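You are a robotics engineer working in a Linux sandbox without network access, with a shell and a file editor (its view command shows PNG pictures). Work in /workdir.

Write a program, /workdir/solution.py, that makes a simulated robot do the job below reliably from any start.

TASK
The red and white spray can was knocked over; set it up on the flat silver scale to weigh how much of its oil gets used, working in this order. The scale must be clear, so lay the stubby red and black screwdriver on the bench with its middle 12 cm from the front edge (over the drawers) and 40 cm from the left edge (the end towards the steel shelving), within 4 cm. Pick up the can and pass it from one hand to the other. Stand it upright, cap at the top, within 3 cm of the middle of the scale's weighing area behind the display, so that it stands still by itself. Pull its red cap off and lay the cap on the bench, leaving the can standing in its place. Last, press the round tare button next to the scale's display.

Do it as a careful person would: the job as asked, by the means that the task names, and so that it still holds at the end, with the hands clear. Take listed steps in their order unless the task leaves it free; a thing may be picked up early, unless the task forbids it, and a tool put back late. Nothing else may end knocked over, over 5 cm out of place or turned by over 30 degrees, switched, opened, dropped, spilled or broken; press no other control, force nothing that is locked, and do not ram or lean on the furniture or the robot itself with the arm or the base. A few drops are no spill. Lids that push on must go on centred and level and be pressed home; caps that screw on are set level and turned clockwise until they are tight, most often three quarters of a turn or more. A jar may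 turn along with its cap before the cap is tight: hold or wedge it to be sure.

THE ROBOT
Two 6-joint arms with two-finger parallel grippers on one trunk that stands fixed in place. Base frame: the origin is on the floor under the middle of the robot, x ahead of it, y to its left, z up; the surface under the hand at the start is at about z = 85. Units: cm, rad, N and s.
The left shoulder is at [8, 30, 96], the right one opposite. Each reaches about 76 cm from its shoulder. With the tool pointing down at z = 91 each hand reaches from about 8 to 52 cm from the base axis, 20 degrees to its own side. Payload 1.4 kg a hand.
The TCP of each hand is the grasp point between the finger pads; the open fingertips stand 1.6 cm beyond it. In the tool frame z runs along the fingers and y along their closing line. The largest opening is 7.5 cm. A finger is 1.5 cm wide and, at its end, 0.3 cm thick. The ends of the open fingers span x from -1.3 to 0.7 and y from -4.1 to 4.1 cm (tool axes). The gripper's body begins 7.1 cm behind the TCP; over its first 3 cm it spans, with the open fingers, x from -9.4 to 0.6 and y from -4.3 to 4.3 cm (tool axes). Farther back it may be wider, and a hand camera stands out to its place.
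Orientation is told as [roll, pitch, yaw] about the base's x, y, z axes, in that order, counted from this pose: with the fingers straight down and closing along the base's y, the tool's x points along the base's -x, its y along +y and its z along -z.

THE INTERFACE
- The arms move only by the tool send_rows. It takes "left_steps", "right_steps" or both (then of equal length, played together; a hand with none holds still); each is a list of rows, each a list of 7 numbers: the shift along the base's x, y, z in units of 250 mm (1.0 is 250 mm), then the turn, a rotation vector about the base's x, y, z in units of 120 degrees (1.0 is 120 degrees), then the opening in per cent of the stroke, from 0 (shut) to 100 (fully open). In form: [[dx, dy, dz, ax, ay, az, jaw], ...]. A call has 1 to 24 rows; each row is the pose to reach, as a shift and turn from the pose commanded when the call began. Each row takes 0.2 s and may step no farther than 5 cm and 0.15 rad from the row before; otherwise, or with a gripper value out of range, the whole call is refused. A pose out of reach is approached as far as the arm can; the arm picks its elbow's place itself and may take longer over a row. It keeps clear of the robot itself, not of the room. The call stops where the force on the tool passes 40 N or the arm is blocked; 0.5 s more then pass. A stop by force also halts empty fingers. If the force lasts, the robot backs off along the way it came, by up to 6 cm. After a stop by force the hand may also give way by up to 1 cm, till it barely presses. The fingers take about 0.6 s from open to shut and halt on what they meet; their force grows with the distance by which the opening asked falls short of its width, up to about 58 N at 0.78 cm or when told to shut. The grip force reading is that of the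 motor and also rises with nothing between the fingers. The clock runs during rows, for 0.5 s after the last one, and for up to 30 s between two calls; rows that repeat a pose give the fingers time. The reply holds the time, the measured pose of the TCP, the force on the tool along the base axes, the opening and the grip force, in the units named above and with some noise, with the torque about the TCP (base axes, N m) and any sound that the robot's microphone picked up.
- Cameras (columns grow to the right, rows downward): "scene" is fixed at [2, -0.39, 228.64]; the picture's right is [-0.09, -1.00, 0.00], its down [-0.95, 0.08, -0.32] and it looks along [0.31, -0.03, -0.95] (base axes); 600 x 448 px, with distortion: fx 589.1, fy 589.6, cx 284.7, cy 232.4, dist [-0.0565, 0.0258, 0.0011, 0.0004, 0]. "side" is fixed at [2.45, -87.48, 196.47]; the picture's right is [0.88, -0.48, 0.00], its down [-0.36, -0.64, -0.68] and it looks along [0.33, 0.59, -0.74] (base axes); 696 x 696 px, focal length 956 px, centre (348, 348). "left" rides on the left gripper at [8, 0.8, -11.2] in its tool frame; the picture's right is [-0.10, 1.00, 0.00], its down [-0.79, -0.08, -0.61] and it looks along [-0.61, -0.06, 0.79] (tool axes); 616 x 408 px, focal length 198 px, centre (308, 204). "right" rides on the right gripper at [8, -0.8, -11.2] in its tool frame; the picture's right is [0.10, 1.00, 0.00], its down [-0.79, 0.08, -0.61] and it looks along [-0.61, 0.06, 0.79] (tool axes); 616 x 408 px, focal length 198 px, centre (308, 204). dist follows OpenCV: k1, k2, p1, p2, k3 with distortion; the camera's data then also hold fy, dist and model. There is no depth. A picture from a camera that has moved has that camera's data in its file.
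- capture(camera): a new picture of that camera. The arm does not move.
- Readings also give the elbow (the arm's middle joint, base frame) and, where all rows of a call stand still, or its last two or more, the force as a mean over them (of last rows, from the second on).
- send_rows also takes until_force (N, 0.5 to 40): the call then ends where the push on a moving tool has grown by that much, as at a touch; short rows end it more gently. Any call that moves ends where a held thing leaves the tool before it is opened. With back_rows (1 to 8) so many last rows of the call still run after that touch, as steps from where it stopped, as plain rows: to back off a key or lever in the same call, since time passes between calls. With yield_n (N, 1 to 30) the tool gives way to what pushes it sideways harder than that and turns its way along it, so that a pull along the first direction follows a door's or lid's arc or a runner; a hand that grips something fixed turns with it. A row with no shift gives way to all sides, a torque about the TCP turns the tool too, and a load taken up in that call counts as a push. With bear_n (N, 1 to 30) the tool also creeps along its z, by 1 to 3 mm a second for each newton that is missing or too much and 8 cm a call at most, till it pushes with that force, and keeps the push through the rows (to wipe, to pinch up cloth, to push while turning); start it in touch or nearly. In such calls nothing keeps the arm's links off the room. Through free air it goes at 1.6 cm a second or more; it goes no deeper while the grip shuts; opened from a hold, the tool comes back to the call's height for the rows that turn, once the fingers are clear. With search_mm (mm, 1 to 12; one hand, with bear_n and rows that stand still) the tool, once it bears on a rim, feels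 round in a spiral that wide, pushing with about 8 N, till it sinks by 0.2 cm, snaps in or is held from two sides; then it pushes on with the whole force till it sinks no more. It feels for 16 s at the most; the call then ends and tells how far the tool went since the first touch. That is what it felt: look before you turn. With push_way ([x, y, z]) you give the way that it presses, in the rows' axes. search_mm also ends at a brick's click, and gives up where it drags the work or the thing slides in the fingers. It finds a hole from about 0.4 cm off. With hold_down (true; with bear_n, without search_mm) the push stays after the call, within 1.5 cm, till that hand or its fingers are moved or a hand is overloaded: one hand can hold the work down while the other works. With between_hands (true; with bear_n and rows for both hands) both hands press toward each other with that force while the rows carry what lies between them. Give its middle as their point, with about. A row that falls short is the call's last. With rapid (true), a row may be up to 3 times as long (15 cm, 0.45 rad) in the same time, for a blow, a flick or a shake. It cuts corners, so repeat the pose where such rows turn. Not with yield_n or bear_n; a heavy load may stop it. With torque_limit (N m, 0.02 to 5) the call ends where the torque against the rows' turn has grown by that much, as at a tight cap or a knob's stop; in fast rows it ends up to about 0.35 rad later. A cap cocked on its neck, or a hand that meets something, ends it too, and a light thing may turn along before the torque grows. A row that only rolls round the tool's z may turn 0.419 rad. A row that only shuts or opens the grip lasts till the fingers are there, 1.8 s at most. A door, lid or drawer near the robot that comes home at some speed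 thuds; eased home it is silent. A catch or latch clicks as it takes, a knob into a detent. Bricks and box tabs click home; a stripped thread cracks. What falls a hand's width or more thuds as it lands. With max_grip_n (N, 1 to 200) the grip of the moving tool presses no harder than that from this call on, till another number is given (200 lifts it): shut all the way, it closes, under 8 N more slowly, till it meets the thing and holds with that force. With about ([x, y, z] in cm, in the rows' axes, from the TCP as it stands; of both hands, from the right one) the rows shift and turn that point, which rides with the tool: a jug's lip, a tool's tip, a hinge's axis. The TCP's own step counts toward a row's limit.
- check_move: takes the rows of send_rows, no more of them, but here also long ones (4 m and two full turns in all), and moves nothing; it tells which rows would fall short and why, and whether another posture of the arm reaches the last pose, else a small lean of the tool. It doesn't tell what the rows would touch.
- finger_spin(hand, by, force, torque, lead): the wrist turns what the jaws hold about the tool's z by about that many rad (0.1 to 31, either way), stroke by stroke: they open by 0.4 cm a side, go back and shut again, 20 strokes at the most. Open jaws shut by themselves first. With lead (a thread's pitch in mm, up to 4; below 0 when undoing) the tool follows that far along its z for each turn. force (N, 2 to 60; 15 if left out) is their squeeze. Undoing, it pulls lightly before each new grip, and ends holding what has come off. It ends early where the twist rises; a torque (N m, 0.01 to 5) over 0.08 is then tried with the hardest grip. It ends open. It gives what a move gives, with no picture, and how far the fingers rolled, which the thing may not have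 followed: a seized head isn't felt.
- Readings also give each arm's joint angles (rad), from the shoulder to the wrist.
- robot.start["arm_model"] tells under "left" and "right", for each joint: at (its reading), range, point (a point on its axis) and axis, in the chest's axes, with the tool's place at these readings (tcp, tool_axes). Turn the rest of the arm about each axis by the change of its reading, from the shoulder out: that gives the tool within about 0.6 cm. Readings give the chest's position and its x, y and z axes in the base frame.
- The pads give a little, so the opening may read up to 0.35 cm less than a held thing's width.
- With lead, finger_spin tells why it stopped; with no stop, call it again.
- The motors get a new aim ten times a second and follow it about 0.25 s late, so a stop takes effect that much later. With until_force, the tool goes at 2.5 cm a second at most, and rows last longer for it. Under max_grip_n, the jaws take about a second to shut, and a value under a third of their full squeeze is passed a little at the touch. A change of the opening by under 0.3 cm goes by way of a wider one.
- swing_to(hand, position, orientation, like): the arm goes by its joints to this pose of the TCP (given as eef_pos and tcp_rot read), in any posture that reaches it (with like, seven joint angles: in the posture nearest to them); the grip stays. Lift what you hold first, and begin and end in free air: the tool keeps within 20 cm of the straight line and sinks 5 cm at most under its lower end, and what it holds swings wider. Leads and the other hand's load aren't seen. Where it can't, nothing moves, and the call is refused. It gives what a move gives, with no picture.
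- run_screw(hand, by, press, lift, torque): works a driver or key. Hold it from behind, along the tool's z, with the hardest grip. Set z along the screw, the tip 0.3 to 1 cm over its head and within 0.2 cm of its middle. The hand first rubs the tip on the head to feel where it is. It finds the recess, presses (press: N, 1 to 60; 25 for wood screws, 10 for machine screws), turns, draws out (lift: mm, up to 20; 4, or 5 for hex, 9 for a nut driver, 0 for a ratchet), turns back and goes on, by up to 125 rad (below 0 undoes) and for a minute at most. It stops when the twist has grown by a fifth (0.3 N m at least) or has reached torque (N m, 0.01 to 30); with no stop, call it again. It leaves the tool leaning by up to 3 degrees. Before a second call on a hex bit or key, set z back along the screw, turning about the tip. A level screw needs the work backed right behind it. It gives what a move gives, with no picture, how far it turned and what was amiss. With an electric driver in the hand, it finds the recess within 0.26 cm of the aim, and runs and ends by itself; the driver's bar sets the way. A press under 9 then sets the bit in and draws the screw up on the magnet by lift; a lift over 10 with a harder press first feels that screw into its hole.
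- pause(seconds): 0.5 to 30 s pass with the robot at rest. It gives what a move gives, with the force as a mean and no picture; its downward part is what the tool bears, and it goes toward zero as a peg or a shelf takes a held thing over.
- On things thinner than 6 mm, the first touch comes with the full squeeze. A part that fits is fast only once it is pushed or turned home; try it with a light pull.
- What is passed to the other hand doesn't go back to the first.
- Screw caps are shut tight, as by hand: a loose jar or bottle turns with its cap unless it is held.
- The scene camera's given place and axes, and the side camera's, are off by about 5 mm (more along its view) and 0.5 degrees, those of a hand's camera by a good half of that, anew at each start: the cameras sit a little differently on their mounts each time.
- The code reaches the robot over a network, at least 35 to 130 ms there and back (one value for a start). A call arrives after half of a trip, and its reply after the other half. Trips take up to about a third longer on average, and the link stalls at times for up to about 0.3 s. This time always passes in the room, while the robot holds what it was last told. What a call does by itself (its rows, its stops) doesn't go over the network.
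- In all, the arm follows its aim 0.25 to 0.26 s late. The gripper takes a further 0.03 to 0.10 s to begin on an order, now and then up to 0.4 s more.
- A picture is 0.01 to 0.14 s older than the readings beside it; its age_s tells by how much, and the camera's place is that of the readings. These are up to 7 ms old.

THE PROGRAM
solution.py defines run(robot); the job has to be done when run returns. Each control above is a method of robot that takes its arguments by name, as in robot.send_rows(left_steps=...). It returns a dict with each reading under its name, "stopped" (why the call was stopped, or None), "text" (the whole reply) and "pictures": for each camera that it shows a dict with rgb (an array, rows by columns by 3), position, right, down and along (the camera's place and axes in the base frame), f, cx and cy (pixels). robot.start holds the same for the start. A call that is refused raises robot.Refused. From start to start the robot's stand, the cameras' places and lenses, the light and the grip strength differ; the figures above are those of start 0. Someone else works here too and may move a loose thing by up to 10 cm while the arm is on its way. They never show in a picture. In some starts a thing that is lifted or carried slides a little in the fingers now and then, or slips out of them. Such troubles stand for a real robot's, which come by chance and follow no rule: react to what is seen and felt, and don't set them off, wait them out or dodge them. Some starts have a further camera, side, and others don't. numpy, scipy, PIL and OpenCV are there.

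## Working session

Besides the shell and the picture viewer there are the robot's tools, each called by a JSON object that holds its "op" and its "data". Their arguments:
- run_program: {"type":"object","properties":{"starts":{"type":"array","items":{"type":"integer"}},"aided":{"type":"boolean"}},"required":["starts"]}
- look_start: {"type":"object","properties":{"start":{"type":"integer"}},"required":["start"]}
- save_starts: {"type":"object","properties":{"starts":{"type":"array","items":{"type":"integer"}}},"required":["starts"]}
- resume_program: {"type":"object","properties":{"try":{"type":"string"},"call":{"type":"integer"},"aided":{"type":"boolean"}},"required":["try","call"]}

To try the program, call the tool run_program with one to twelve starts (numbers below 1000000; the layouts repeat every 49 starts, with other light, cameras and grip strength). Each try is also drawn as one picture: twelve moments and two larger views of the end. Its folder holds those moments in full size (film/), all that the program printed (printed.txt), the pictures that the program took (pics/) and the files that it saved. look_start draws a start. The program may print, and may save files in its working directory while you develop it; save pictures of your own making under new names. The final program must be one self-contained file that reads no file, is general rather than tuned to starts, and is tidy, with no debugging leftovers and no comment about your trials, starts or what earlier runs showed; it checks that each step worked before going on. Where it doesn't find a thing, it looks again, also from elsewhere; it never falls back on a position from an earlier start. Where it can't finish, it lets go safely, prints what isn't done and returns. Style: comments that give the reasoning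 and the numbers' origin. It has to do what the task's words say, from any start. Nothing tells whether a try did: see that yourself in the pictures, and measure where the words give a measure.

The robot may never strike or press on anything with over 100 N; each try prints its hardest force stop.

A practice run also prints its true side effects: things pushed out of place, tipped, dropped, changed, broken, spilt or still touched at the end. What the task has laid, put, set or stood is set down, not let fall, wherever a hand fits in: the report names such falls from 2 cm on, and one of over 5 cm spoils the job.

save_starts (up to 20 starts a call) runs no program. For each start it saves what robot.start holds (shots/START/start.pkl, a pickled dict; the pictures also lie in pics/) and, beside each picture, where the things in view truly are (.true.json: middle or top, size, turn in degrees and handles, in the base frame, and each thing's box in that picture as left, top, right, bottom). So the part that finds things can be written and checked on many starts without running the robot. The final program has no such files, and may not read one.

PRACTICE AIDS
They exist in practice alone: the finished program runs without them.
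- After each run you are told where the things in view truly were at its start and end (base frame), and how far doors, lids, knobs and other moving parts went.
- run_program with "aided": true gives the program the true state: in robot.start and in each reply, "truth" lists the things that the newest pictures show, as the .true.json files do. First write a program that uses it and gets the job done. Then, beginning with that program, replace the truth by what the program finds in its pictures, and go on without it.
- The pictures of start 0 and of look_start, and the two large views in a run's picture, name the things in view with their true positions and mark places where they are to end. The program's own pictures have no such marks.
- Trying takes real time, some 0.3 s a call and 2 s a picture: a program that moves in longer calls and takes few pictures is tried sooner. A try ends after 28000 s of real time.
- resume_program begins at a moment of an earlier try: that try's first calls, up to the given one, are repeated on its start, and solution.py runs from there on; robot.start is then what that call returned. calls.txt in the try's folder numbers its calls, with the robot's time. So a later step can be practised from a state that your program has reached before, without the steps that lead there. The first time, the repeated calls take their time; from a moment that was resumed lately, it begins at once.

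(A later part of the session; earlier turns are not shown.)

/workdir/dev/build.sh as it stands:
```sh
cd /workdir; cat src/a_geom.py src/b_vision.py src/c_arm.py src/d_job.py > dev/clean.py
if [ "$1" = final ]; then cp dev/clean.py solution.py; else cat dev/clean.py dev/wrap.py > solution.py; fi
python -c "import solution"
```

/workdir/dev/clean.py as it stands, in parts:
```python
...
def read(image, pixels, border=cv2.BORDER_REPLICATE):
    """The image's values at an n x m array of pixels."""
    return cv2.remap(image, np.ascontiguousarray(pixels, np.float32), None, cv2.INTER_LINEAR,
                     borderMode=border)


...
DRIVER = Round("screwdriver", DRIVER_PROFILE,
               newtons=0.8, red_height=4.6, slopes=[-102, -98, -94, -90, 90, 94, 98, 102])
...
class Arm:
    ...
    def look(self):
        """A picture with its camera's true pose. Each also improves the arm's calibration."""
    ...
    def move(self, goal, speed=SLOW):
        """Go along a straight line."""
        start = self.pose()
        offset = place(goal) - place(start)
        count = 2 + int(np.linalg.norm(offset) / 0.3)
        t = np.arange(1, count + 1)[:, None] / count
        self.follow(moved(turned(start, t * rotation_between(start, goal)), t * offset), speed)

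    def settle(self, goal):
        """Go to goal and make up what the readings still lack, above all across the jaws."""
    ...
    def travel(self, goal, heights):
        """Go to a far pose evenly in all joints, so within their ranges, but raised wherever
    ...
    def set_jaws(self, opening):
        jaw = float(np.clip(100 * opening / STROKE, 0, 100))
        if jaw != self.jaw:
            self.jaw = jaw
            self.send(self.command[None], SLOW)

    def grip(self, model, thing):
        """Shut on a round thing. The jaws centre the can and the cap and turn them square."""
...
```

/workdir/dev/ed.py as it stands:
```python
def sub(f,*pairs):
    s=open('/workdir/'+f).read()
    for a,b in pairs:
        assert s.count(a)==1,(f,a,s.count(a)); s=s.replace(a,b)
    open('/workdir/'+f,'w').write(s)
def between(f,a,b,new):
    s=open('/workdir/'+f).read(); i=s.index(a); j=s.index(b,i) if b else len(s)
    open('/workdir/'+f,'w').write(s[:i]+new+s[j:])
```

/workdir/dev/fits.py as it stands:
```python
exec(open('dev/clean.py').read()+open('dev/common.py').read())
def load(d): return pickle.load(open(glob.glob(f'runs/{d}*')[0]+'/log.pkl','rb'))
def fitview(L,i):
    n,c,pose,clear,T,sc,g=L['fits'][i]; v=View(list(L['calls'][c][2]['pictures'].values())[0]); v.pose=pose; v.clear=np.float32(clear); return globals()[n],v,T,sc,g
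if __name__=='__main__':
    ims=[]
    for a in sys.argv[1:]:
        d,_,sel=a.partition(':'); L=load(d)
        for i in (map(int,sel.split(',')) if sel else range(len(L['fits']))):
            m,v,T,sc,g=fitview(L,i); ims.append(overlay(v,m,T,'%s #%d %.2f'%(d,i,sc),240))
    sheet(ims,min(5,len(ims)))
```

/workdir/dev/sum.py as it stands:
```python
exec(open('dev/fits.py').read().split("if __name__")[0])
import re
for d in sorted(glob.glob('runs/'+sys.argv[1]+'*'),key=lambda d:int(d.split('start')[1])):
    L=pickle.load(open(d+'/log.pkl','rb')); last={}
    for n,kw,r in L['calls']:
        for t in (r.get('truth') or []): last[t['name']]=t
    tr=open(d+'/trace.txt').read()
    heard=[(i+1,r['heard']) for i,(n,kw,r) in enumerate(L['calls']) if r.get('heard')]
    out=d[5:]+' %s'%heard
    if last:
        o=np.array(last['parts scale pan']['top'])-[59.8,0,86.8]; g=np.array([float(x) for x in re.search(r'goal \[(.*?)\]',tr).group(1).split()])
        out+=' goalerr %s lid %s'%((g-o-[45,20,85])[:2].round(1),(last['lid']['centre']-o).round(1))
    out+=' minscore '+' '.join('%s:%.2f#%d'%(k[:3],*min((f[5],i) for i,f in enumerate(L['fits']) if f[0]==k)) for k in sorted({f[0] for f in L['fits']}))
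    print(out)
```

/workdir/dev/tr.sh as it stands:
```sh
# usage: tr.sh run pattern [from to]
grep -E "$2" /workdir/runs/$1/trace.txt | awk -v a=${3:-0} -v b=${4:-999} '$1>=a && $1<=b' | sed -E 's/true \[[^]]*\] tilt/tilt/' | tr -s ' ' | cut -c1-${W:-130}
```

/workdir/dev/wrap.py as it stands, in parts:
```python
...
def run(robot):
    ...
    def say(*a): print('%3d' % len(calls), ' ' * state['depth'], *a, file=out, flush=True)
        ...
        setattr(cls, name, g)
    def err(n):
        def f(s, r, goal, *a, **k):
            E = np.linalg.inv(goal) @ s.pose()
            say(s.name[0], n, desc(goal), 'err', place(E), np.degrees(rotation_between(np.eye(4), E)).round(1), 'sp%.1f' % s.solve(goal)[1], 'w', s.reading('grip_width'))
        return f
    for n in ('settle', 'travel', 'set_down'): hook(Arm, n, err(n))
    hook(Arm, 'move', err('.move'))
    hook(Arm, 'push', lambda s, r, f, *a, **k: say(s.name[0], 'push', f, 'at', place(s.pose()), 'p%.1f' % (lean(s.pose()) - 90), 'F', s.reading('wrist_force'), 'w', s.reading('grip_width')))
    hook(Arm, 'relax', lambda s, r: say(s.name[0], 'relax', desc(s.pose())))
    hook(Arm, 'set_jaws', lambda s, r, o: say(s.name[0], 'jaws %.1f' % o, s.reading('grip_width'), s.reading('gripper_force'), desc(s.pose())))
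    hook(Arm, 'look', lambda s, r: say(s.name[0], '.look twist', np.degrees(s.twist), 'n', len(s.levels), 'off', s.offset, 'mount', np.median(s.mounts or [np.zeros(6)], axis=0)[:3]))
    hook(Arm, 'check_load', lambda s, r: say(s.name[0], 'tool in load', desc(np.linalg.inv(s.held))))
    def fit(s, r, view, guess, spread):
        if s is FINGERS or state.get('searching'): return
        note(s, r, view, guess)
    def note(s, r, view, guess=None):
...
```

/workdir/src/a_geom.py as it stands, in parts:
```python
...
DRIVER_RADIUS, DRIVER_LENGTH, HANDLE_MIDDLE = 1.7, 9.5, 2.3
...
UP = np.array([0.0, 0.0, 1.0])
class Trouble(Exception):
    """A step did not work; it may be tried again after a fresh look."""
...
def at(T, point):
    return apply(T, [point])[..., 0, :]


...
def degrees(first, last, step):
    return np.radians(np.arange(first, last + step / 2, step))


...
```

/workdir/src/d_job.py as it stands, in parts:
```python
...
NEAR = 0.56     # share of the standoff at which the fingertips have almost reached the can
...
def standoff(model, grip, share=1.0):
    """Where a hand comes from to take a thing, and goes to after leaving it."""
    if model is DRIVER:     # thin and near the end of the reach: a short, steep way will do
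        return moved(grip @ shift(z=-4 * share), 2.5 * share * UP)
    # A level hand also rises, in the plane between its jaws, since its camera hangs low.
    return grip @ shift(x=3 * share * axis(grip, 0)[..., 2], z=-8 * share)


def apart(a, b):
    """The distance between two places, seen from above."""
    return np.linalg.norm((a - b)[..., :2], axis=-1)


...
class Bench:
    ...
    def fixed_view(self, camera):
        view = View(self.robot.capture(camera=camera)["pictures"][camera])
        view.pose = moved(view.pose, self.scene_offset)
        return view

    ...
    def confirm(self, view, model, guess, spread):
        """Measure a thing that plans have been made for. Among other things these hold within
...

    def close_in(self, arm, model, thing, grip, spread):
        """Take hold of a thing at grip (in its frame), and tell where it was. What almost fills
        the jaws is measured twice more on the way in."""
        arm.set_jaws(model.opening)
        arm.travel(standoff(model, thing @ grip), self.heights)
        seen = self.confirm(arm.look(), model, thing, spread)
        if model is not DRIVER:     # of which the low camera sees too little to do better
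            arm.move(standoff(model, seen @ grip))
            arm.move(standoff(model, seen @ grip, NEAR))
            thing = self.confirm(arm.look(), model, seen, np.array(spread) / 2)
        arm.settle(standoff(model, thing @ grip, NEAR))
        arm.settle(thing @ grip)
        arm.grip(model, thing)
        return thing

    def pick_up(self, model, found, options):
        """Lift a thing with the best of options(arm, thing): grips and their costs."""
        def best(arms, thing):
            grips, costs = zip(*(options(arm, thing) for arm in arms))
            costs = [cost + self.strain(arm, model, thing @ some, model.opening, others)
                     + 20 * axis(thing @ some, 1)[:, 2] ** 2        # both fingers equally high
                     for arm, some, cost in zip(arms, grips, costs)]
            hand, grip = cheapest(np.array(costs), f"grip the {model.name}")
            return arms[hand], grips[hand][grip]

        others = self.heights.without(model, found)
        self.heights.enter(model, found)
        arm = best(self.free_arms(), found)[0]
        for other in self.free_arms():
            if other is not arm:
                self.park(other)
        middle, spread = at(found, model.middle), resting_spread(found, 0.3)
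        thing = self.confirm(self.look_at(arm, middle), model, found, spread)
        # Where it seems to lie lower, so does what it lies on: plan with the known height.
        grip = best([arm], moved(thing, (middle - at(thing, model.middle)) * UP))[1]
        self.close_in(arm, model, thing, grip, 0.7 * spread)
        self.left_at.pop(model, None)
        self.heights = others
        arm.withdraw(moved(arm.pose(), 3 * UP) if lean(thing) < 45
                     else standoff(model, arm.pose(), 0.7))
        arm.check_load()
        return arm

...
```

```bash
cd /workdir; cat > /tmp/e.py <<'EOF'
exec(open('/workdir/dev/ed.py').read())
between('src/d_job.py','    def close_in(self','    def pick_up(self','''    def still_there(self, arm, driver, spread):
        """Check the screwdriver just before taking it. The hand's camera is then too low to
        measure it afresh, and its view may be barred; if so, the one from above is asked."""
        try:
            seen = self.confirm(arm.look(), DRIVER, driver, spread)
        except Trouble:
            seen = self.confirm(self.fixed_view("scene"), DRIVER, driver, spread)
        if apart(at(seen, HANDLE_MIDDLE * UP), at(driver, HANDLE_MIDDLE * UP)) > 1.4:
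            raise Trouble("the screwdriver no longer lies between the fingers' paths")

    def close_in(self, arm, model, thing, grip, spread):
        """Take hold of a thing at grip (in its frame), and tell where it was. What almost fills
        the jaws is measured twice more on the way in."""
        arm.set_jaws(model.opening)
        arm.travel(standoff(model, thing @ grip), self.heights)
        if model is DRIVER:
            self.still_there(arm, thing, spread)
        else:
            thing = self.confirm(arm.look(), model, thing, spread)
            arm.move(standoff(model, thing @ grip))
            arm.move(standoff(model, thing @ grip, NEAR))
            thing = self.confirm(arm.look(), model, thing, np.array(spread) / 2)
        arm.settle(standoff(model, thing @ grip, NEAR))
        arm.settle(thing @ grip)
        arm.grip(model, thing)
        return thing

''')
sub('dev/wrap.py',("say(s.name[0], 'push', f,","say(s.name[0], 'push', np.round(f,1), np.round(np.degrees(a[1:]),0),"))
EOF
python /tmp/e.py; sh dev/build.sh
```

```text
(no output)
```

{"op": "run_program", "data": {"starts": [7,10,12,13,14,16], "aided": true}}

```text
start 7: the program ran to its end; ended at 273 s after 140 calls; force stops 0; side effects: none; picture: runs/017_start7/film.png
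truly, at the start (base frame, cm): stubby screwdriver middle [57.8, -10.0, 88.4], turned -90.0 degrees; loading bench top [63.5, -12.5, 85.0], turned -90.0 degrees; penetrating oil can middle [59.4, -42.6, 88.3], turned -150.0 degrees; parts scale pan top [59.8, -10.0, 86.8], turned -90.0 degrees; parts scale tare button middle [49.4, -15.5, 86.9], slid to -0.0 (shut 0.0, open 0.2); oilstone middle [46.2, -43.2, 86.2], turned -1.0 degrees; tape measure middle [54.0, -25.0, 88.3], turned -90.0 degrees; sponge middle [55.0, 30.0, 86.6]; clamp drawer middle [50.1, -41.0, 72.1], slid to 0.0 (shut 0.0, open 38.0); tool drawer middle [50.1, 16.0, 72.1], slid to 0.0 (shut 0.0, open 38.0); job card middle [65.5, -36.0, 85.1], turned -86.0 degrees; parts scale middle [58.0, -10.0, 85.9], turned -90.0 degrees; aluminium offcut middle [64.2, 42.0, 86.1], turned -90.0 degrees; scrap tin middle [66.0, 41.0, 88.0], turned -90.0 degrees; lid middle [62.9, -48.9, 88.3], turned -150.0 degrees; aluminium offcut middle [67.8, 42.1, 85.9], turned -90.0 degrees
truly, at the end (base frame, cm): stubby screwdriver middle [44.4, 9.4, 86.6], turned -78.0 degrees; loading bench top [63.5, -12.5, 85.0], turned -90.0 degrees; penetrating oil can middle [60.1, -9.9, 94.9], turned 50.0 degrees; parts scale pan top [59.8, -10.0, 86.8], turned -90.0 degrees; parts scale tare button middle [49.4, -15.5, 86.9], slid to -0.0 (shut 0.0, open 0.2); oilstone middle [46.2, -43.2, 86.2], turned -1.0 degrees; lid middle [49.4, -54.5, 87.3], turned -1.0 degrees; sponge middle [55.0, 30.0, 86.6]; tape measure middle [54.0, -25.0, 88.3], turned -90.0 degrees; clamp drawer middle [50.1, -41.0, 72.1], slid to 0.0 (shut 0.0, open 38.0); aluminium offcut middle [64.2, 42.0, 86.1], turned -90.0 degrees; scrap tin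 middle [66.0, 41.0, 88.0], turned -90.0 degrees; job card middle [65.5, -36.0, 85.1], turned -86.0 degrees; inspection stamp middle [66.0, -51.5, 88.5], turned -148.0 degrees; aluminium offcut middle [67.8, 42.1, 85.9], turned -90.0 degrees; ink pad middle [62.5, -61.0, 85.6], turned -93.0 degrees
truly, parts that move: parts scale tare button slides from 0 (shut) to 2 (open) mm: -0 at the start, -0 to 2 on the way, -0 at the end; clamp drawer slides from 0 (shut) to 380 (open) mm: 0 at the start, 0 to 0 on the way, 0 at the end; tool drawer slides from 0 (shut) to 380 (open) mm: 0 at the start, 0 to 0 on the way, 0 at the end; chuck lever turns from 0 (shut) to 100 (open) degrees: 90.3 at the start, 90.3 to 90.3 on the way, 90.3 at the end; right chuck jaw slides from 0 (shut) to 10 (open) mm: 7.9 at the start, 7.9 to 7.9 on the way, 7.9 at the end; left chuck jaw slides from 0 (shut) to 10 (open) mm: 7.9 at the start, 7.9 to 7.9 on the way, 7.9 at the end; rear chuck jaw slides from 0 (shut) to 10 (open) mm: 7.9 at the start, 7.9 to 7.9 on the way, 7.9 at the end
The job is done.

start 10: the program ran to its end; ended at 322 s after 172 calls; force stops 0; side effects: none; picture: runs/017_start10/film.png
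truly, at the start (base frame, cm): stubby screwdriver middle [57.8, 0.0, 88.4], turned -90.0 degrees; loading bench top [63.5, -2.5, 85.0], turned -90.0 degrees; penetrating oil can middle [59.4, -32.6, 88.3], turned -150.0 degrees; parts scale pan top [59.8, 0.0, 86.8], turned -90.0 degrees; parts scale tare button middle [49.4, -5.5, 86.9], slid to -0.0 (shut 0.0, open 0.2); oilstone middle [46.2, -33.2, 86.2], turned -1.0 degrees; sponge middle [55.0, 40.0, 86.6]; tool drawer middle [50.1, 26.0, 72.1], slid to 0.0 (shut 0.0, open 38.0); clamp drawer middle [50.1, -31.0, 72.1], slid to 0.0 (shut 0.0, open 38.0); tape measure middle [54.0, -15.0, 88.3], turned -90.0 degrees; chuck lever middle [63.9, 15.1, 89.6], turned to 90.3 degrees (shut 0.0, open 100.0); left chuck jaw middle [71.8, 24.8, 91.1], slid to 0.79 (shut 0.0, open 1.0); aluminium offcut middle [64.2, 52.0, 86.1], turned -90.0 degrees; scrap tin middle [66.0, 51.0, 88.0], turned -90.0 degrees; lid middle [62.9, -38.9, 88.3], turned -150.0 degrees; right chuck jaw middle [71.8, 17.2, 91.1], slid to 0.79 (shut 0.0, open 1.0)
truly, at the end (base frame, cm): stubby screwdriver middle [44.5, 21.1, 86.6], turned -59.0 degrees; loading bench top [63.5, -2.5, 85.0], turned -90.0 degrees; penetrating oil can middle [61.4, -0.9, 94.9], turned 53.0 degrees; parts scale pan top [59.8, 0.0, 86.8], turned -90.0 degrees; parts scale tare button middle [49.4, -5.5, 86.9], slid to -0.0 (shut 0.0, open 0.2); oilstone middle [46.2, -33.2, 86.2], turned -1.0 degrees; lid middle [50.0, -46.2, 87.3], turned -1.0 degrees; sponge middle [55.0, 40.0, 86.6]; tape measure middle [54.0, -15.0, 88.3], turned -90.0 degrees; ink pad middle [62.5, -51.0, 85.6], turned -93.0 degrees; inspection stamp middle [66.0, -41.5, 88.5], turned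 -148.0 degrees; clamp drawer middle [50.1, -31.0, 72.1], slid to 0.0 (shut 0.0, open 38.0); tool drawer middle [50.1, 26.0, 72.1], slid to 0.0 (shut 0.0, open 38.0); aluminium offcut middle [64.2, 52.0, 86.1], turned -90.0 degrees; scrap tin middle [66.0, 51.0, 88.0], turned -90.0 degrees; job card middle [65.5, -26.0, 85.1], turned -86.0 degrees
truly, parts that move: parts scale tare button slides from 0 (shut) to 2 (open) mm: -0 at the start, -0 to 2 on the way, -0 at the end; tool drawer slides from 0 (shut) to 380 (open) mm: 0 at the start, 0 to 0 on the way, 0 at the end; clamp drawer slides from 0 (shut) to 380 (open) mm: 0 at the start, 0 to 0 on the way, 0 at the end; chuck lever turns from 0 (shut) to 100 (open) degrees: 90.3 at the start, 90.3 to 90.3 on the way, 90.3 at the end; left chuck jaw slides from 0 (shut) to 10 (open) mm: 7.9 at the start, 7.9 to 7.9 on the way, 7.9 at the end; right chuck jaw slides from 0 (shut) to 10 (open) mm: 7.9 at the start, 7.9 to 7.9 on the way, 7.9 at the end; rear chuck jaw slides from 0 (shut) to 10 (open) mm: 7.9 at the start, 7.9 to 7.9 on the way, 7.9 at the end
While passing the can and standing it on the scale: the can doesn't stand in its place.
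The job is done.

start 12: the program ran to its end; ended at 261 s after 137 calls; force stops 0; side effects: none; picture: runs/017_start12/film.png
truly, at the start (base frame, cm): stubby screwdriver middle [57.8, -10.0, 88.4], turned -90.0 degrees; loading bench top [63.5, -12.5, 85.0], turned -90.0 degrees; penetrating oil can middle [59.4, -42.6, 88.3], turned -150.0 degrees; parts scale pan top [59.8, -10.0, 86.8], turned -90.0 degrees; parts scale tare button middle [49.4, -15.5, 86.9], slid to -0.0 (shut 0.0, open 0.2); tape measure middle [54.0, -25.0, 88.3], turned -90.0 degrees; oilstone middle [46.2, -43.2, 86.2], turned -1.0 degrees; sponge middle [55.0, 30.0, 86.6]; clamp drawer middle [50.1, -41.0, 72.1], slid to 0.0 (shut 0.0, open 38.0); tool drawer middle [50.1, 16.0, 72.1], slid to 0.0 (shut 0.0, open 38.0); job card middle [65.5, -36.0, 85.1], turned -86.0 degrees; parts scale middle [58.0, -10.0, 85.9], turned -90.0 degrees; aluminium offcut middle [64.2, 42.0, 86.1], turned -90.0 degrees; aluminium offcut middle [66.0, 38.9, 85.8], turned -90.0 degrees; scrap tin middle [66.0, 41.0, 88.0], turned -90.0 degrees; lid middle [62.9, -48.9, 88.3], turned -150.0 degrees
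truly, at the end (base frame, cm): stubby screwdriver middle [44.3, 9.6, 86.6], turned -73.0 degrees; loading bench top [63.5, -12.5, 85.0], turned -90.0 degrees; penetrating oil can middle [59.6, -10.3, 94.9], turned 42.0 degrees; parts scale pan top [59.8, -10.0, 86.8], turned -90.0 degrees; parts scale tare button middle [49.4, -15.5, 86.9], slid to -0.0 (shut 0.0, open 0.2); oilstone middle [46.2, -43.2, 86.2], turned -1.0 degrees; lid middle [51.5, -54.5, 87.3], turned -9.0 degrees; sponge middle [55.0, 30.0, 86.6]; tape measure middle [54.0, -25.0, 88.3], turned -90.0 degrees; clamp drawer middle [50.1, -41.0, 72.1], slid to 0.0 (shut 0.0, open 38.0); aluminium offcut middle [64.2, 42.0, 86.1], turned -90.0 degrees; scrap tin middle [66.0, 41.0, 88.0], turned -90.0 degrees; job card middle [65.5, -36.0, 85.1], turned -86.0 degrees; aluminium offcut middle [66.0, 38.9, 85.8], turned -90.0 degrees; inspection stamp middle [66.0, -51.5, 88.5], turned -148.0 degrees; aluminium offcut middle [67.8, 42.1, 85.9], turned -90.0 degrees
truly, parts that move: parts scale tare button slides from 0 (shut) to 2 (open) mm: -0 at the start, -0 to 2 on the way, -0 at the end; clamp drawer slides from 0 (shut) to 380 (open) mm: 0 at the start, 0 to 0 on the way, 0 at the end; tool drawer slides from 0 (shut) to 380 (open) mm: 0 at the start, 0 to 0 on the way, 0 at the end; chuck lever turns from 0 (shut) to 100 (open) degrees: 90.3 at the start, 90.3 to 90.3 on the way, 90.3 at the end; right chuck jaw slides from 0 (shut) to 10 (open) mm: 7.9 at the start, 7.9 to 7.9 on the way, 7.9 at the end; left chuck jaw slides from 0 (shut) to 10 (open) mm: 7.9 at the start, 7.9 to 7.9 on the way, 7.9 at the end; rear chuck jaw slides from 0 (shut) to 10 (open) mm: 7.9 at the start, 7.9 to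 7.9 on the way, 7.9 at the end
The job is done.

start 13: the program ran to its end; ended at 317 s after 166 calls; force stops 0; side effects: none; picture: runs/017_start13/film.png
truly, at the start (base frame, cm): stubby screwdriver middle [52.8, -5.0, 88.4], turned -90.0 degrees; loading bench top [58.5, -7.5, 85.0], turned -90.0 degrees; penetrating oil can middle [54.4, -37.6, 88.3], turned -150.0 degrees; parts scale pan top [54.8, -5.0, 86.8], turned -90.0 degrees; parts scale tare button middle [44.4, -10.5, 86.9], slid to -0.0 (shut 0.0, open 0.2); oilstone middle [41.2, -38.2, 86.2], turned -1.0 degrees; sponge middle [50.0, 35.0, 86.6]; tape measure middle [49.0, -20.0, 88.3], turned -90.0 degrees; job card middle [60.5, -31.0, 85.1], turned -86.0 degrees; lid middle [57.9, -43.9, 88.3], turned -150.0 degrees; aluminium offcut middle [59.2, 47.0, 86.1], turned -90.0 degrees; scrap tin middle [61.0, 46.0, 88.0], turned -90.0 degrees; inspection stamp middle [61.0, -46.5, 88.5], turned -148.0 degrees; chuck lever middle [58.9, 10.1, 89.6], turned to 90.3 degrees (shut 0.0, open 100.0); parts scale middle [53.0, -5.0, 85.9], turned -90.0 degrees; aluminium offcut middle [62.8, 47.1, 85.9], turned -90.0 degrees
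truly, at the end (base frame, cm): stubby screwdriver middle [38.6, 15.6, 86.6], turned 20.0 degrees; loading bench top [58.5, -7.5, 85.0], turned -90.0 degrees; penetrating oil can middle [54.9, -5.7, 94.9], turned 17.0 degrees; parts scale pan top [54.8, -5.0, 86.8], turned -90.0 degrees; parts scale tare button middle [44.4, -10.5, 86.9], slid to -0.0 (shut 0.0, open 0.2); oilstone middle [41.2, -38.2, 86.2], turned -1.0 degrees; lid middle [45.6, -49.6, 87.3], turned -30.0 degrees; sponge middle [50.0, 35.0, 86.6]; tape measure middle [49.0, -20.0, 88.3], turned -90.0 degrees; inspection stamp middle [61.0, -46.5, 88.5], turned -148.0 degrees; aluminium offcut middle [59.2, 47.0, 86.1], turned -90.0 degrees; scrap tin middle [61.0, 46.0, 88.0], turned -90.0 degrees; clamp drawer middle [45.1, -36.0, 72.1], slid to 0.0 (shut 0.0, open 38.0); job card middle [60.5, -31.0, 85.1], turned -86.0 degrees; ink pad middle [57.5, -56.0, 85.6], turned -93.0 degrees; aluminium offcut middle [62.8, 47.1, 85.9], turned -90.0 degrees
truly, parts that move: parts scale tare button slides from 0 (shut) to 2 (open) mm: -0 at the start, -0 to 2 on the way, -0 at the end; chuck lever turns from 0 (shut) to 100 (open) degrees: 90.3 at the start, 90.3 to 90.3 on the way, 90.3 at the end; left chuck jaw slides from 0 (shut) to 10 (open) mm: 7.9 at the start, 7.9 to 7.9 on the way, 7.9 at the end; right chuck jaw slides from 0 (shut) to 10 (open) mm: 7.9 at the start, 7.9 to 7.9 on the way, 7.9 at the end; rear chuck jaw slides from 0 (shut) to 10 (open) mm: 7.9 at the start, 7.9 to 7.9 on the way, 7.9 at the end; clamp drawer slides from 0 (shut) to 380 (open) mm: 0 at the start, 0 to 0 on the way, 0 at the end; tool drawer slides from 0 (shut) to 380 (open) mm: 0 at the start, 0 to 0 on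 the way, 0 at the end
The job is done.

start 14: the program ran to its end; ended at 278 s after 140 calls; force stops 0; side effects: none; picture: runs/017_start14/film.png
truly, at the start (base frame, cm): stubby screwdriver middle [57.8, -5.0, 88.4], turned -90.0 degrees; loading bench top [63.5, -7.5, 85.0], turned -90.0 degrees; penetrating oil can middle [59.4, -37.6, 88.3], turned -150.0 degrees; parts scale pan top [59.8, -5.0, 86.8], turned -90.0 degrees; parts scale tare button middle [49.4, -10.5, 86.9], slid to -0.0 (shut 0.0, open 0.2); oilstone middle [46.2, -38.2, 86.2], turned -1.0 degrees; sponge middle [55.0, 35.0, 86.6]; tape measure middle [54.0, -20.0, 88.3], turned -90.0 degrees; clamp drawer middle [50.1, -36.0, 72.1], slid to 0.0 (shut 0.0, open 38.0); tool drawer middle [50.1, 21.0, 72.1], slid to 0.0 (shut 0.0, open 38.0); job card middle [65.5, -31.0, 85.1], turned -86.0 degrees; lid middle [62.9, -43.9, 88.3], turned -150.0 degrees; aluminium offcut middle [66.0, 43.9, 85.8], turned -90.0 degrees; aluminium offcut middle [64.2, 47.0, 86.1], turned -90.0 degrees; scrap tin middle [66.0, 46.0, 88.0], turned -90.0 degrees; parts scale middle [58.0, -5.0, 85.9], turned -90.0 degrees
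truly, at the end (base frame, cm): stubby screwdriver middle [44.2, 15.4, 86.6], turned 14.0 degrees; loading bench top [63.5, -7.5, 85.0], turned -90.0 degrees; penetrating oil can middle [59.4, -5.3, 94.9], turned 57.0 degrees; parts scale pan top [59.8, -5.0, 86.8], turned -90.0 degrees; parts scale tare button middle [49.4, -10.5, 86.9], slid to -0.0 (shut 0.0, open 0.2); oilstone middle [46.2, -38.2, 86.2], turned -1.0 degrees; lid middle [43.4, -23.1, 87.3], turned -22.0 degrees; sponge middle [55.0, 35.0, 86.6]; tape measure middle [54.0, -20.0, 88.3], turned -90.0 degrees; clamp drawer middle [50.1, -36.0, 72.1], slid to 0.0 (shut 0.0, open 38.0); aluminium offcut middle [64.2, 47.0, 86.1], turned -90.0 degrees; inspection stamp middle [66.0, -46.5, 88.5], turned -148.0 degrees; scrap tin middle [66.0, 46.0, 88.0], turned -90.0 degrees; ink pad middle [62.5, -56.0, 85.6], turned -93.0 degrees; aluminium offcut middle [66.0, 43.9, 85.8], turned -90.0 degrees; job card middle [65.5, -31.0, 85.1], turned -86.0 degrees
truly, parts that move: parts scale tare button slides from 0 (shut) to 2 (open) mm: -0 at the start, -0 to 2 on the way, -0 at the end; clamp drawer slides from 0 (shut) to 380 (open) mm: 0 at the start, 0 to 0 on the way, 0 at the end; tool drawer slides from 0 (shut) to 380 (open) mm: 0 at the start, 0 to 0 on the way, 0 at the end; chuck lever turns from 0 (shut) to 100 (open) degrees: 90.3 at the start, 90.3 to 90.3 on the way, 90.3 at the end; right chuck jaw slides from 0 (shut) to 10 (open) mm: 7.9 at the start, 7.9 to 7.9 on the way, 7.9 at the end; left chuck jaw slides from 0 (shut) to 10 (open) mm: 7.9 at the start, 7.9 to 7.9 on the way, 7.9 at the end; rear chuck jaw slides from 0 (shut) to 10 (open) mm: 7.9 at the start, 7.9 to 7.9 on the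 way, 7.9 at the end
The job is done.

start 16: the program ran to its end; ended at 320 s after 164 calls; force stops 0; side effects: none; picture: runs/017_start16/film.png
truly, at the start (base frame, cm): stubby screwdriver middle [62.8, -5.0, 88.4], turned -90.0 degrees; loading bench top [68.5, -7.5, 85.0], turned -90.0 degrees; penetrating oil can middle [64.4, -37.6, 88.3], turned -150.0 degrees; parts scale pan top [64.8, -5.0, 86.8], turned -90.0 degrees; parts scale tare button middle [54.4, -10.5, 86.9], slid to -0.0 (shut 0.0, open 0.2); oilstone middle [51.2, -38.2, 86.2], turned -1.0 degrees; sponge middle [60.0, 35.0, 86.6]; tape measure middle [59.0, -20.0, 88.3], turned -90.0 degrees; clamp drawer middle [55.1, -36.0, 72.1], slid to 0.0 (shut 0.0, open 38.0); tool drawer middle [55.1, 21.0, 72.1], slid to 0.0 (shut 0.0, open 38.0); job card middle [70.5, -31.0, 85.1], turned -86.0 degrees; lid middle [67.9, -43.9, 88.3], turned -150.0 degrees; aluminium offcut middle [69.2, 47.0, 86.1], turned -90.0 degrees; parts scale middle [63.0, -5.0, 85.9], turned -90.0 degrees; scrap tin middle [71.0, 46.0, 88.0], turned -90.0 degrees; chuck lever middle [68.9, 10.1, 89.6], turned to 90.3 degrees (shut 0.0, open 100.0)
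truly, at the end (base frame, cm): stubby screwdriver middle [49.2, 15.8, 86.6], turned -65.0 degrees; loading bench top [68.5, -7.5, 85.0], turned -90.0 degrees; penetrating oil can middle [65.6, -5.5, 94.9], turned 34.0 degrees; parts scale pan top [64.8, -5.0, 86.8], turned -90.0 degrees; parts scale tare button middle [54.4, -10.5, 86.9], slid to -0.0 (shut 0.0, open 0.2); lid middle [46.1, -25.0, 87.3], turned -51.0 degrees; oilstone middle [51.2, -38.2, 86.2], turned -1.0 degrees; sponge middle [60.0, 35.0, 86.6]; tape measure middle [59.0, -20.0, 88.3], turned -90.0 degrees; clamp drawer middle [55.1, -36.0, 72.1], slid to 0.0 (shut 0.0, open 38.0); aluminium offcut middle [69.2, 47.0, 86.1], turned -90.0 degrees; inspection stamp middle [71.0, -46.5, 88.5], turned -148.0 degrees; scrap tin middle [71.0, 46.0, 88.0], turned -90.0 degrees; ink pad middle [67.5, -56.0, 85.6], turned -93.0 degrees
truly, parts that move: parts scale tare button slides from 0 (shut) to 2 (open) mm: -0 at the start, -0 to 0.2 on the way, -0 at the end; clamp drawer slides from 0 (shut) to 380 (open) mm: 0 at the start, 0 to 0 on the way, 0 at the end; tool drawer slides from 0 (shut) to 380 (open) mm: 0 at the start, 0 to 0 on the way, 0 at the end; chuck lever turns from 0 (shut) to 100 (open) degrees: 90.3 at the start, 90.3 to 90.3 on the way, 90.3 at the end; right chuck jaw slides from 0 (shut) to 10 (open) mm: 7.9 at the start, 7.9 to 7.9 on the way, 7.9 at the end; left chuck jaw slides from 0 (shut) to 10 (open) mm: 7.9 at the start, 7.9 to 7.9 on the way, 7.9 at the end; rear chuck jaw slides from 0 (shut) to 10 (open) mm: 7.9 at the start, 7.9 to 7.9 on the way, 7.9 at the end
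While passing the can and standing it on the scale: the right hand stopped: stopped in row 13 (right hand): the held thing left the tool; the commanded pose is now the measured one.
The job is done.
```

```bash
cd /workdir; python dev/sum.py 017; W=170 sh dev/tr.sh 017_start16 '.' 150 170 | grep -v look; for s in 7 10 12 13 14; do W=150 sh dev/tr.sh 017_start$s 'push -(4.5|7.5)' ; done
```

```text
017_start7 [(108, 'pop'), (136, 'click')] goalerr [-0.2 -0.2] lid [ 49.4 -44.5  87.3] minscore CAN:0.40#15 CAP:0.77#25 DRI:0.50#5 OPE:0.62#29 SCA:0.48#30
017_start10 [(140, 'pop'), (169, 'click')] goalerr [-0.1  1. ] lid [ 50.  -46.2  87.3] minscore CAN:0.52#19 CAP:0.79#35 DRI:0.47#7 OPE:0.61#37 SCA:0.48#38
017_start12 [(103, 'pop'), (133, 'click')] goalerr [-0.4 -0.1] lid [ 51.5 -44.5  87.3] minscore CAN:0.55#19 CAP:0.78#27 DRI:0.55#5 OPE:0.63#29 SCA:0.48#30
017_start13 [(108, 'pop'), (163, 'click')] goalerr [-0.5 -0. ] lid [ 50.6 -44.6  87.3] minscore CAN:0.51#19 CAP:0.76#25 DRI:0.45#7 OPE:0.64#29 SCA:0.49#36
017_start14 [(109, 'pop'), (137, 'click')] goalerr [0.  0.2] lid [ 43.4 -18.1  87.3] minscore CAN:0.49#15 CAP:0.79#25 DRI:0.57#7 OPE:0.63#29 SCA:0.49#30
017_start16 [(133, 'pop'), (161, 'click')] goalerr [-0.7  1. ] lid [ 41.1 -20.   87.3] minscore CAN:0.55#26 CAP:0.79#34 DRI:0.55#5 OPE:0.66#36 SCA:0.50#2
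150 .rival 0.65 [ 45.9 -25.2 85. ] az0 p-90
150 FIT#34 cap 0.79 [ 46.3 -25.4 84.7] az-4 p-89 moved [-1.1 0.84 -0.34] tilt 0 est-true [ 0.22 -0.38 -0.34]
151 r travel [ 31. -40. 105.] az-20 p60 err [-0.05 0.05 -0.18] [-0. -0.3 0.1] sp4.6 w 7.49
151 ===== clear_scale
152 l travel [ 39.3 19. 103. ] az-18 p60 err [0.21 0.06 0.16] [ 0. 0.4 -0.4] sp6.2 w 7.51
152 l jaws 7.5 7.51 0.1 [ 39.2 19.1 102.8] az-18 p60
153 .rival 0.60 [46.8 20.4 86.7] az-70 p-0
153 FIT#35 screwdriver 0.63 [47. 20.3 86.5] az-67 p3 moved [ 0.05 0.03 -0.23] tilt 0 est-true [-0.38 0.12 -0.35]
153 ===== stand_can
154 l travel [ 49.4 4. 103. ] az-31 p50 err [-0.03 0.03 -0.06] [-0.1 -0.2 0.1] sp6.0 w 7.51
154 l jaws 7.5 7.51 0.2 [ 49.4 4. 103.1] az-31 p50
155 .rival 0.65 [65.2 -5.6 86.8] az0 p-90
155 FIT#36 can 0.66 [65.1 -5.5 86.9] az37 p-90 moved [ 0.25 -0.25 -0.49] tilt 0 est-true [-0.5 -0.01 0.09]
155 ===== tare
156 l travel [50.7 -7.6 95.8] az-40 p45 err [ 0.07 -0.1 -0.11] [0.2 0. 0. ] sp5.3 w 7.51
157 FIT#37 scale 0.52 [62.9 -5.5 86.8] az67 p-90 moved [-0.11 -0.31 0.05] 
158 l jaws 0.0 0.01 40.0 [50.6 -7.7 95.8] az-40 p45
159 l .move [ 53.7 -10.6 90.2] az-40 p45 err [-0.01 -0.18 -0.11] [0.2 0.1 0.2] sp3.5 w 0.01
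160 l .move [ 53.7 -10.6 90.2] az-40 p45 err [-0.24 0.05 -0.04] [ 0. -0.4 -0.3] sp3.5 w 0.01
160 l settle [ 53.7 -10.6 90.2] az-40 p45 err [-0.24 0.05 -0.04] [ 0. -0.4 -0.3] sp3.5 w 0.01
161 TEXT ['heard: click']
161 l .move [ 53.7 -10.6 88.7] az-40 p45 err [-0.1 -0.03 -0.06] [-0.1 -0.3 -0.1] sp3.9 w 0.01
162 l .move [ 53.7 -10.6 90.7] az-40 p45 err [0.56 0.01 0.35] [-0. 0.4 0.2] sp3.3 w 0.01
163 l .move [50.6 -7.8 95.9] az-40 p45 err [0.55 0.11 0.33] [ 0.1 0.7 -0.2] sp5.3 w 0.01
164 l travel [ 31. 40. 105.] az20 p60 err [-0.04 0.04 -0.11] [ 0.2 -0.2 0.2] sp4.7 w 0.01
164 cpu 48
164 goal [49.32 15.99 85. ] offs [array([ 0.13, 0.56, -1.04]), array([-0.13, -0.56, -0.25])] twists [array([ 0.58, 3.15, 0.47, -0.65]), array([ 0.19, 0.78, 0.88, -1.11])]
136 l push -4.5 [] at [ 48.97 -15.04 88.4 ] p45.1 F [0.7, -2.2, 6.7] w 0.01
169 l push -4.5 [] at [48.36 -6.16 88.59] p45.7 F [-0.2, 0.1, 6.3] w 0.0
133 l push -4.5 [] at [ 48.98 -14.75 88.43] p45.0 F [2.3, -3.9, 7.5] w 0.0
163 l push -4.5 [] at [ 43.8 -10.05 88.16] p45.6 F [-1.4, 0.8, 5.4] w 0.0
137 l push -4.5 [] at [ 48.83 -10.39 88.34] p45.1 F [2.7, -3.4, 7.3] w 0.0
```

View /workdir/runs/017_start16/film.png

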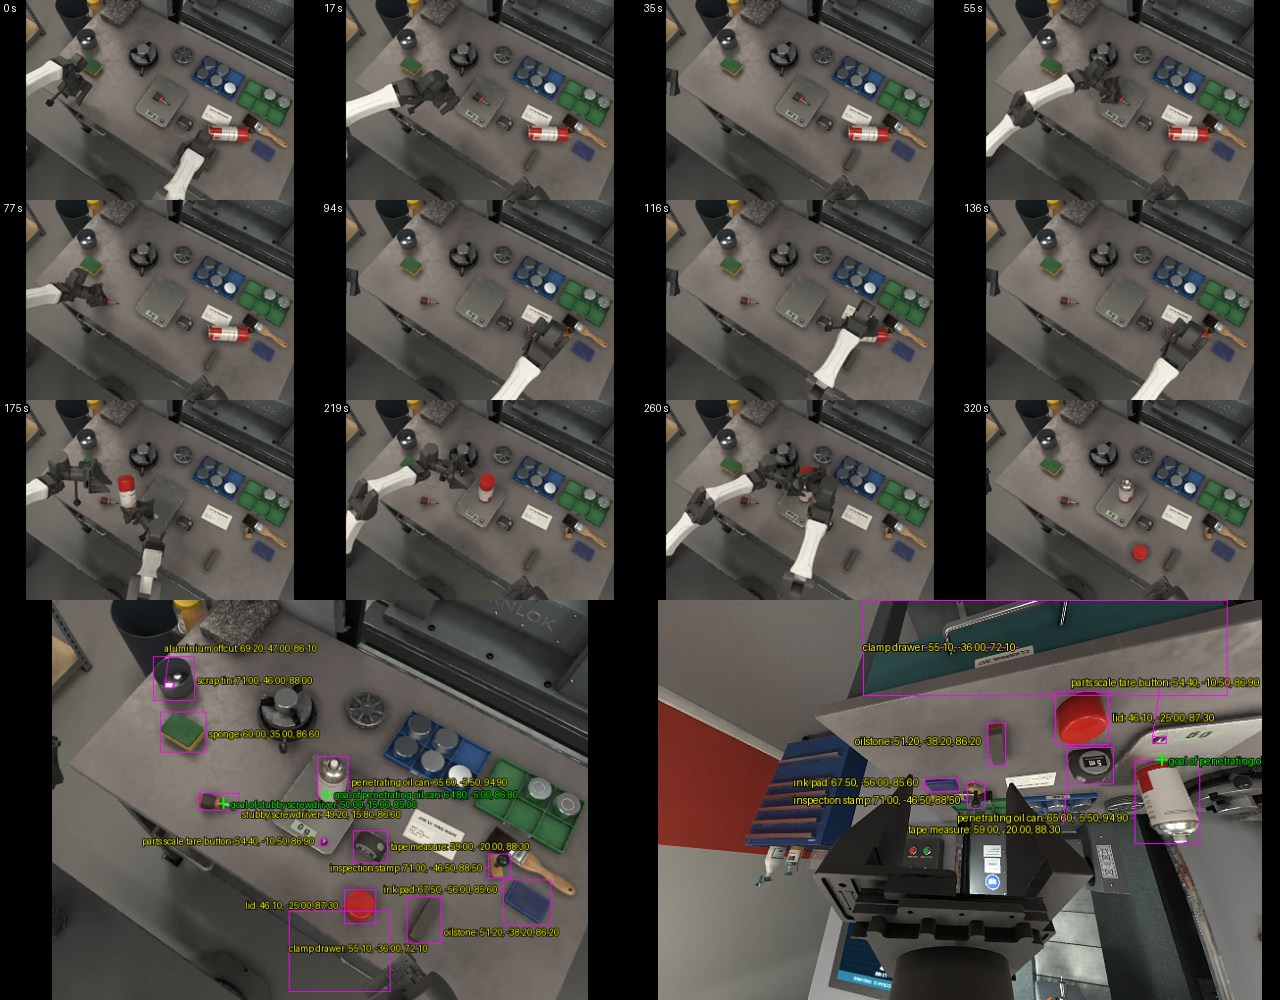

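```bash
cd /workdir; W=150 sh dev/tr.sh 017_start10 'FIT|TROUB|====|jaws|TEXT|tool in|push|relax|settle' 66 146 | grep -v '=== get\|jaws 7.5 7'
```

```text
 66 l settle [ 45. 4.1 106.9] az-60 p9 err [-0.01 0.03 -0.01] [-0. 0.1 0.1] sp8.0 w 7.5
 67 l jaws 0.0 6.53 50.1 [ 45. 4.1 107. ] az-60 p8
 69 r relax [ 44.3 1.6 100.7] az71 p3
 70 r jaws 8.1 7.5 0.1 [ 44.2 1.6 100.6] az71 p3
 73 FIT#18 can 0.58 [39.4 0.4 98.3] az30 p-54 moved [ 0.1 -0.01 0.16] tilt 37 est-true [-0.76 -0.28 0.71]
 73 l tool in load [-0.3 0.1 11.4] az-0 p6
 75 FIT#19 can 0.52 [59.5 -0.8 89.8] az-5 p-87 moved [0.12 0.03 0.01] tilt 5 est-true [-0.84 -0.45 1.18]
 75 l tool in load [-0.5 0. 11.4] az-0 p4
 79 l settle [59.4 -0.8 99.4] az-5 p4 err [-0.26 0. -0.01] [-0.2 -0.5 -0.3] sp7.4 w 6.53
 81 l push 0.1 [] at [59.47 -0.85 99.44] p1.7 F [-0.2, 0.7, 1.0] w 6.53
 82 l relax [59.4 -0.9 99.6] az-5 p2
 83 l jaws 8.1 7.52 0.1 [59.4 -0.9 99.6] az-5 p2
 85 FIT#20 can 0.74 [62. -1.6 87.7] az-20 p-90 moved [ 2.14 -0.68 0.86] tilt 0 est-true [-1.14 -0.39 0.86]
 85 TROUBLE the can doesn't stand in its place
 85 ===== recover
 86 l relax [ 51.6 -0.1 102.4] az-5 p2
 86 l jaws 9.1 7.52 0.1 [ 51.6 -0.1 102.4] az-5 p2
 88 ===== clear_scale
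 90 FIT#21 screwdriver 0.60 [42.2 24.8 86.6] az-60 p2 moved [ 0.05 0.03 -0.24] tilt 0 est-true [ 0.03 -0.45 -0.24]
 90 ===== stand_can
 92 FIT#22 can 0.69 [63.1 -2.1 87. ] az-37 p-89 moved [ 1.13 -0.52 -0.66] tilt 0 est-true [-0.01 -0.91 0.2 ]
 94 FIT#23 can 0.70 [63.3 -2. 87.1] az-56 p-90 moved [0.14 0.03 0.05] tilt 0 est-true [ 0.14 -0.88 0.26]
 96 FIT#24 can 0.75 [62.5 -1.8 87.6] az-33 p-90 moved [-0.78 0.21 0.56] tilt 0 est-true [-0.64 -0.67 0.82]
 99 FIT#25 can 0.71 [62.5 -1.5 87.6] az-36 p-90 moved [-0.01 0.29 -0.04] tilt 0 est-true [-0.65 -0.38 0.78]
102 l settle [ 58.7 -0.9 102.3] az-10 p15 err [ 0.11 -0.04 0.04] [0.1 0.3 0.2] sp11.0 w 7.52
105 l settle [62.6 -1.6 99.6] az-10 p15 err [-0.01 0. -0.03] [-0.1 -0.1 -0. ] sp8.8 w 7.52
106 l jaws 0.0 6.51 50.1 [62.5 -1.6 99.5] az-10 p16
108 FIT#26 can 0.58 [62.4 -1.5 89.7] az-12 p-88 moved [ 0.06 0.02 -0.2 ] tilt 1 est-true [-0.57 -0.4 0.94]
108 l tool in load [-0.2 -0. 12.2] az0 p14
110 FIT#27 can 0.55 [59.8 -0.7 90.4] az-12 p-88 moved [0.04 0.01 0.03] tilt 2 est-true [-0.64 -0.26 0.91]
110 l tool in load [-0.3 -0.1 12.1] az0 p11
113 l settle [ 59.6 -0.8 100.1] az-25 p11 err [ 0.02 0.07 -0.1 ] [ 0. -0.1 0. ] sp9.7 w 6.51
115 l push 0.1 [] at [59.73 -0.99 99.87] p9.8 F [-0.1, -0.2, 2.6] w 6.51
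116 l relax [ 59.7 -1. 100. ] az-25 p10
117 l jaws 8.1 7.49 0.3 [ 59.7 -1. 100. ] az-25 p10
119 FIT#28 can 0.74 [60.4 -1.1 87.9] az-37 p-89 moved [ 0.58 -0.27 1.08] tilt 0 est-true [-1.01 -0.37 1.08]
119 ===== pull_cap
121 FIT#29 can 0.67 [60.7 -0.7 87. ] az-134 p-90 moved [0.31 0.44 0.17] tilt 0 est-true [-0.77 0.13 0.17]
124 FIT#30 can 0.63 [60.6 -1. 87.1] az-167 p-90 moved [-0.17 -0.32 0.11] tilt 0 est-true [-0.94 -0.2 0.27]
125 l settle [58.8 3.8 97.9] az-70 p5 err [-0.13 0.02 -0.05] [ 0.1 -0.1 0.2] sp5.4 w 7.49
127 l settle [60.3 -0.2 95.8] az-70 p5 err [-0.08 -0.07 -0.04] [0.2 0. 0.1] sp6.1 w 7.49
128 l jaws 0.0 6.51 49.6 [60.2 -0.3 96. ] az-70 p5
130 FIT#31 can 0.77 [62.3 -0.9 86.1] az-124 p-89 moved [ 1.7 -0. -0.96] tilt 0 est-true [ 0.86 -0.09 -0.69]
133 FIT#32 can 0.73 [62.4 -1. 86. ] az-121 p-89 moved [ 0.11 -0.05 -0.07] tilt 0 est-true [ 0.97 -0.15 -0.76]
134 r settle [ 59.9 -4.6 104.8] az55 p14 err [ 0.04 0.06 -0.01] [-0. 0.1 0.1] sp7.3 w 7.5
135 r settle [ 62.1 -1.4 102.1] az55 p14 err [ 0.13 0.11 -0.08] [-0.2 0.3 0.4] sp5.6 w 7.5
136 r jaws 0.0 6.49 49.9 [ 62.1 -1.5 102. ] az55 p14
137 l relax [60.2 -0.3 96. ] az-70 p5
138 r relax [ 62.1 -1.6 102.1] az55 p14
139 l push -5 [] at [60.17 -0.29 95.66] p4.9 F [2.8, 0.3, 6.2] w 6.51
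140 TEXT ['heard: pop']
140 r push 4 [4.] at [ 62.75 -1.1 104.63] p11.2 F [1.7, 0.9, -1.7] w 6.49
142 l push 0 [] at [60.2 -0.26 95.96] p4.6 F [1.9, 0.1, 2.3] w 6.51
143 l relax [60.2 -0.2 96. ] az-70 p5
144 l jaws 8.1 7.5 0.0 [60.2 -0.3 96. ] az-70 p5
```

```bash
cd /workdir; W=150 sh dev/tr.sh 017_start10 'FIT|TROUB|====|jaws 0|TEXT|tool in|travel' 48 66; W=150 sh dev/tr.sh 017_start10 'move|travel' 73 85; tail -1 runs/017_start10/trace.txt; cat > dev/truth.py <<'EOF'
exec(open('dev/fits.py').read().split("if __name__")[0])
L=load(sys.argv[1]); name={'can':'penetrating oil can','cap':'lid','driver':'stubby screwdriver'}[sys.argv[2]]; last=None
for i in range(int(sys.argv[3])-1,int(sys.argv[4])):
    n,kw,r=L['calls'][i]
    for t in r.get('truth') or []:
        if t['name']==name and (t['centre'],t['tilt'])!=last: print(i+1,n[:4],t['centre'],t['yaw'],t['tilt'],t['foot_top_z']); last=(t['centre'],t['tilt'])
EOF
python dev/truth.py 017_start10 can 64 92
```

```text
 51 r jaws 0.0 6.53 49.4 [ 57.4 -30. 88.1] az-40 p62
 53 FIT#14 can 0.64 [ 53.5 -25.1 93.2] az-60 p-0 moved [-0.05 0.1 0.04] tilt 90 est-true [-0.21 -0.31 0.17]
 53 r tool in load [ 0.1 -0. 4.6] az0 p-26
 53 ===== hand_over
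 55 r travel [ 44.2 1.7 100.5] az71 p3 err [ 0.08 -0.09 0.09] [-0.1 0.2 0.1] sp7.3 w 6.53
 58 FIT#15 can 0.55 [41.9 -0. 96.8] az37 p-54 moved [ 0. 0.05 -0.04] tilt 37 est-true [ 1.56 -0.24 -0.44]
 58 r tool in load [ 0.1 -0. 4.6] az0 p-26
 59 l travel [ 44.9 11.4 109.4] az-61 p9 err [-0. 0.07 -0. ] [-0.2 0.1 0.1] sp5.9 w 7.5
 60 FIT#16 can 0.67 [40.7 -1.3 97.8] az40 p-52 moved [-1.31 -0.9 0.87] tilt 37 est-true [ 0.26 -1.17 0.44]
 63 FIT#17 can 0.70 [39.5 -0.2 97.7] az39 p-53 moved [-1.11 0.87 -0.08] tilt 37 est-true [-0.86 -0.29 0.35]
 73 FIT#18 can 0.58 [39.4 0.4 98.3] az30 p-54 moved [ 0.1 -0.01 0.16] tilt 37 est-true [-0.76 -0.28 0.71]
 74 l travel [ 59.6 -0.8 101.2] az-5 p6 err [ 0.05 0.01 -0.13] [0.4 0.2 0. ] sp9.0 w 6.53
 75 FIT#19 can 0.52 [59.5 -0.8 89.8] az-5 p-87 moved [0.12 0.03 0.01] tilt 5 est-true [-0.84 -0.45 1.18]
 76 l .move [59.4 -0.8 99.4] az-5 p4 err [-0.27 -0.02 0.04] [ 0.2 -0.3 -0.3] sp7.4 w 6.53
 77 l .move [59.4 -0.8 99.4] az-5 p4 err [-0.28 -0.01 0.01] [ 0.1 -0.4 -0.2] sp7.4 w 6.53
 78 l .move [59.4 -0.8 99.4] az-5 p4 err [-0.26 -0.01 -0. ] [-0. -0.4 -0.2] sp7.4 w 6.53
 79 l .move [59.4 -0.8 99.4] az-5 p4 err [-0.26 0. -0.01] [-0.2 -0.5 -0.3] sp7.4 w 6.53
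 80 l .move [59.4 -0.8 98.2] az-5 p4 err [-1.39 0. -0.02] [ 0. -1.8 -0.9] sp7.0 w 6.53
 84 l .move [ 51.6 -0.1 102.8] az-5 p2 err [ 0.35 -0.05 0.07] [0. 0.8 0.3] sp6.8 w 7.52
 85 FIT#20 can 0.74 [62. -1.6 87.7] az-20 p-90 moved [ 2.14 -0.68 0.86] tilt 0 est-true [-1.14 -0.39 0.86]
172  goal [44.91 21.04 85.  ] offs [array([ 0.52,  0.16, -1.3 ]), array([-0.52, -0.16,  0.74])] twists [array([1.15, 5.36, 0.38, 1.11]), array([ 0.15, -4.84, -0.74,  1.17])]
64 send [44.2, 3.1, 103.8] 15.0 37 [94.8, 112.7]
65 send [44.1, 3.1, 103.8] 15.0 37 [94.8, 112.7]
67 send [44.2, 3.1, 103.8] 14.0 38 [94.8, 112.7]
68 send [44.3, 3.1, 104.1] 14.0 37 [95.1, 113.1]
74 send [60.7, -0.4, 96.7] 67.0 5 [88.4, 105.1]
76 send [60.9, -0.5, 95.2] 67.0 8 [86.7, 103.8]
77 send [60.9, -0.5, 95.3] 68.0 8 [86.7, 103.8]
80 send [61.0, -0.6, 95.3] 68.0 10 [86.7, 103.9]
81 send [61.1, -0.7, 95.3] 68.0 10 [86.7, 103.9]
83 send [63.2, -1.2, 94.9] 70.0 0 [86.8, 102.9]
```

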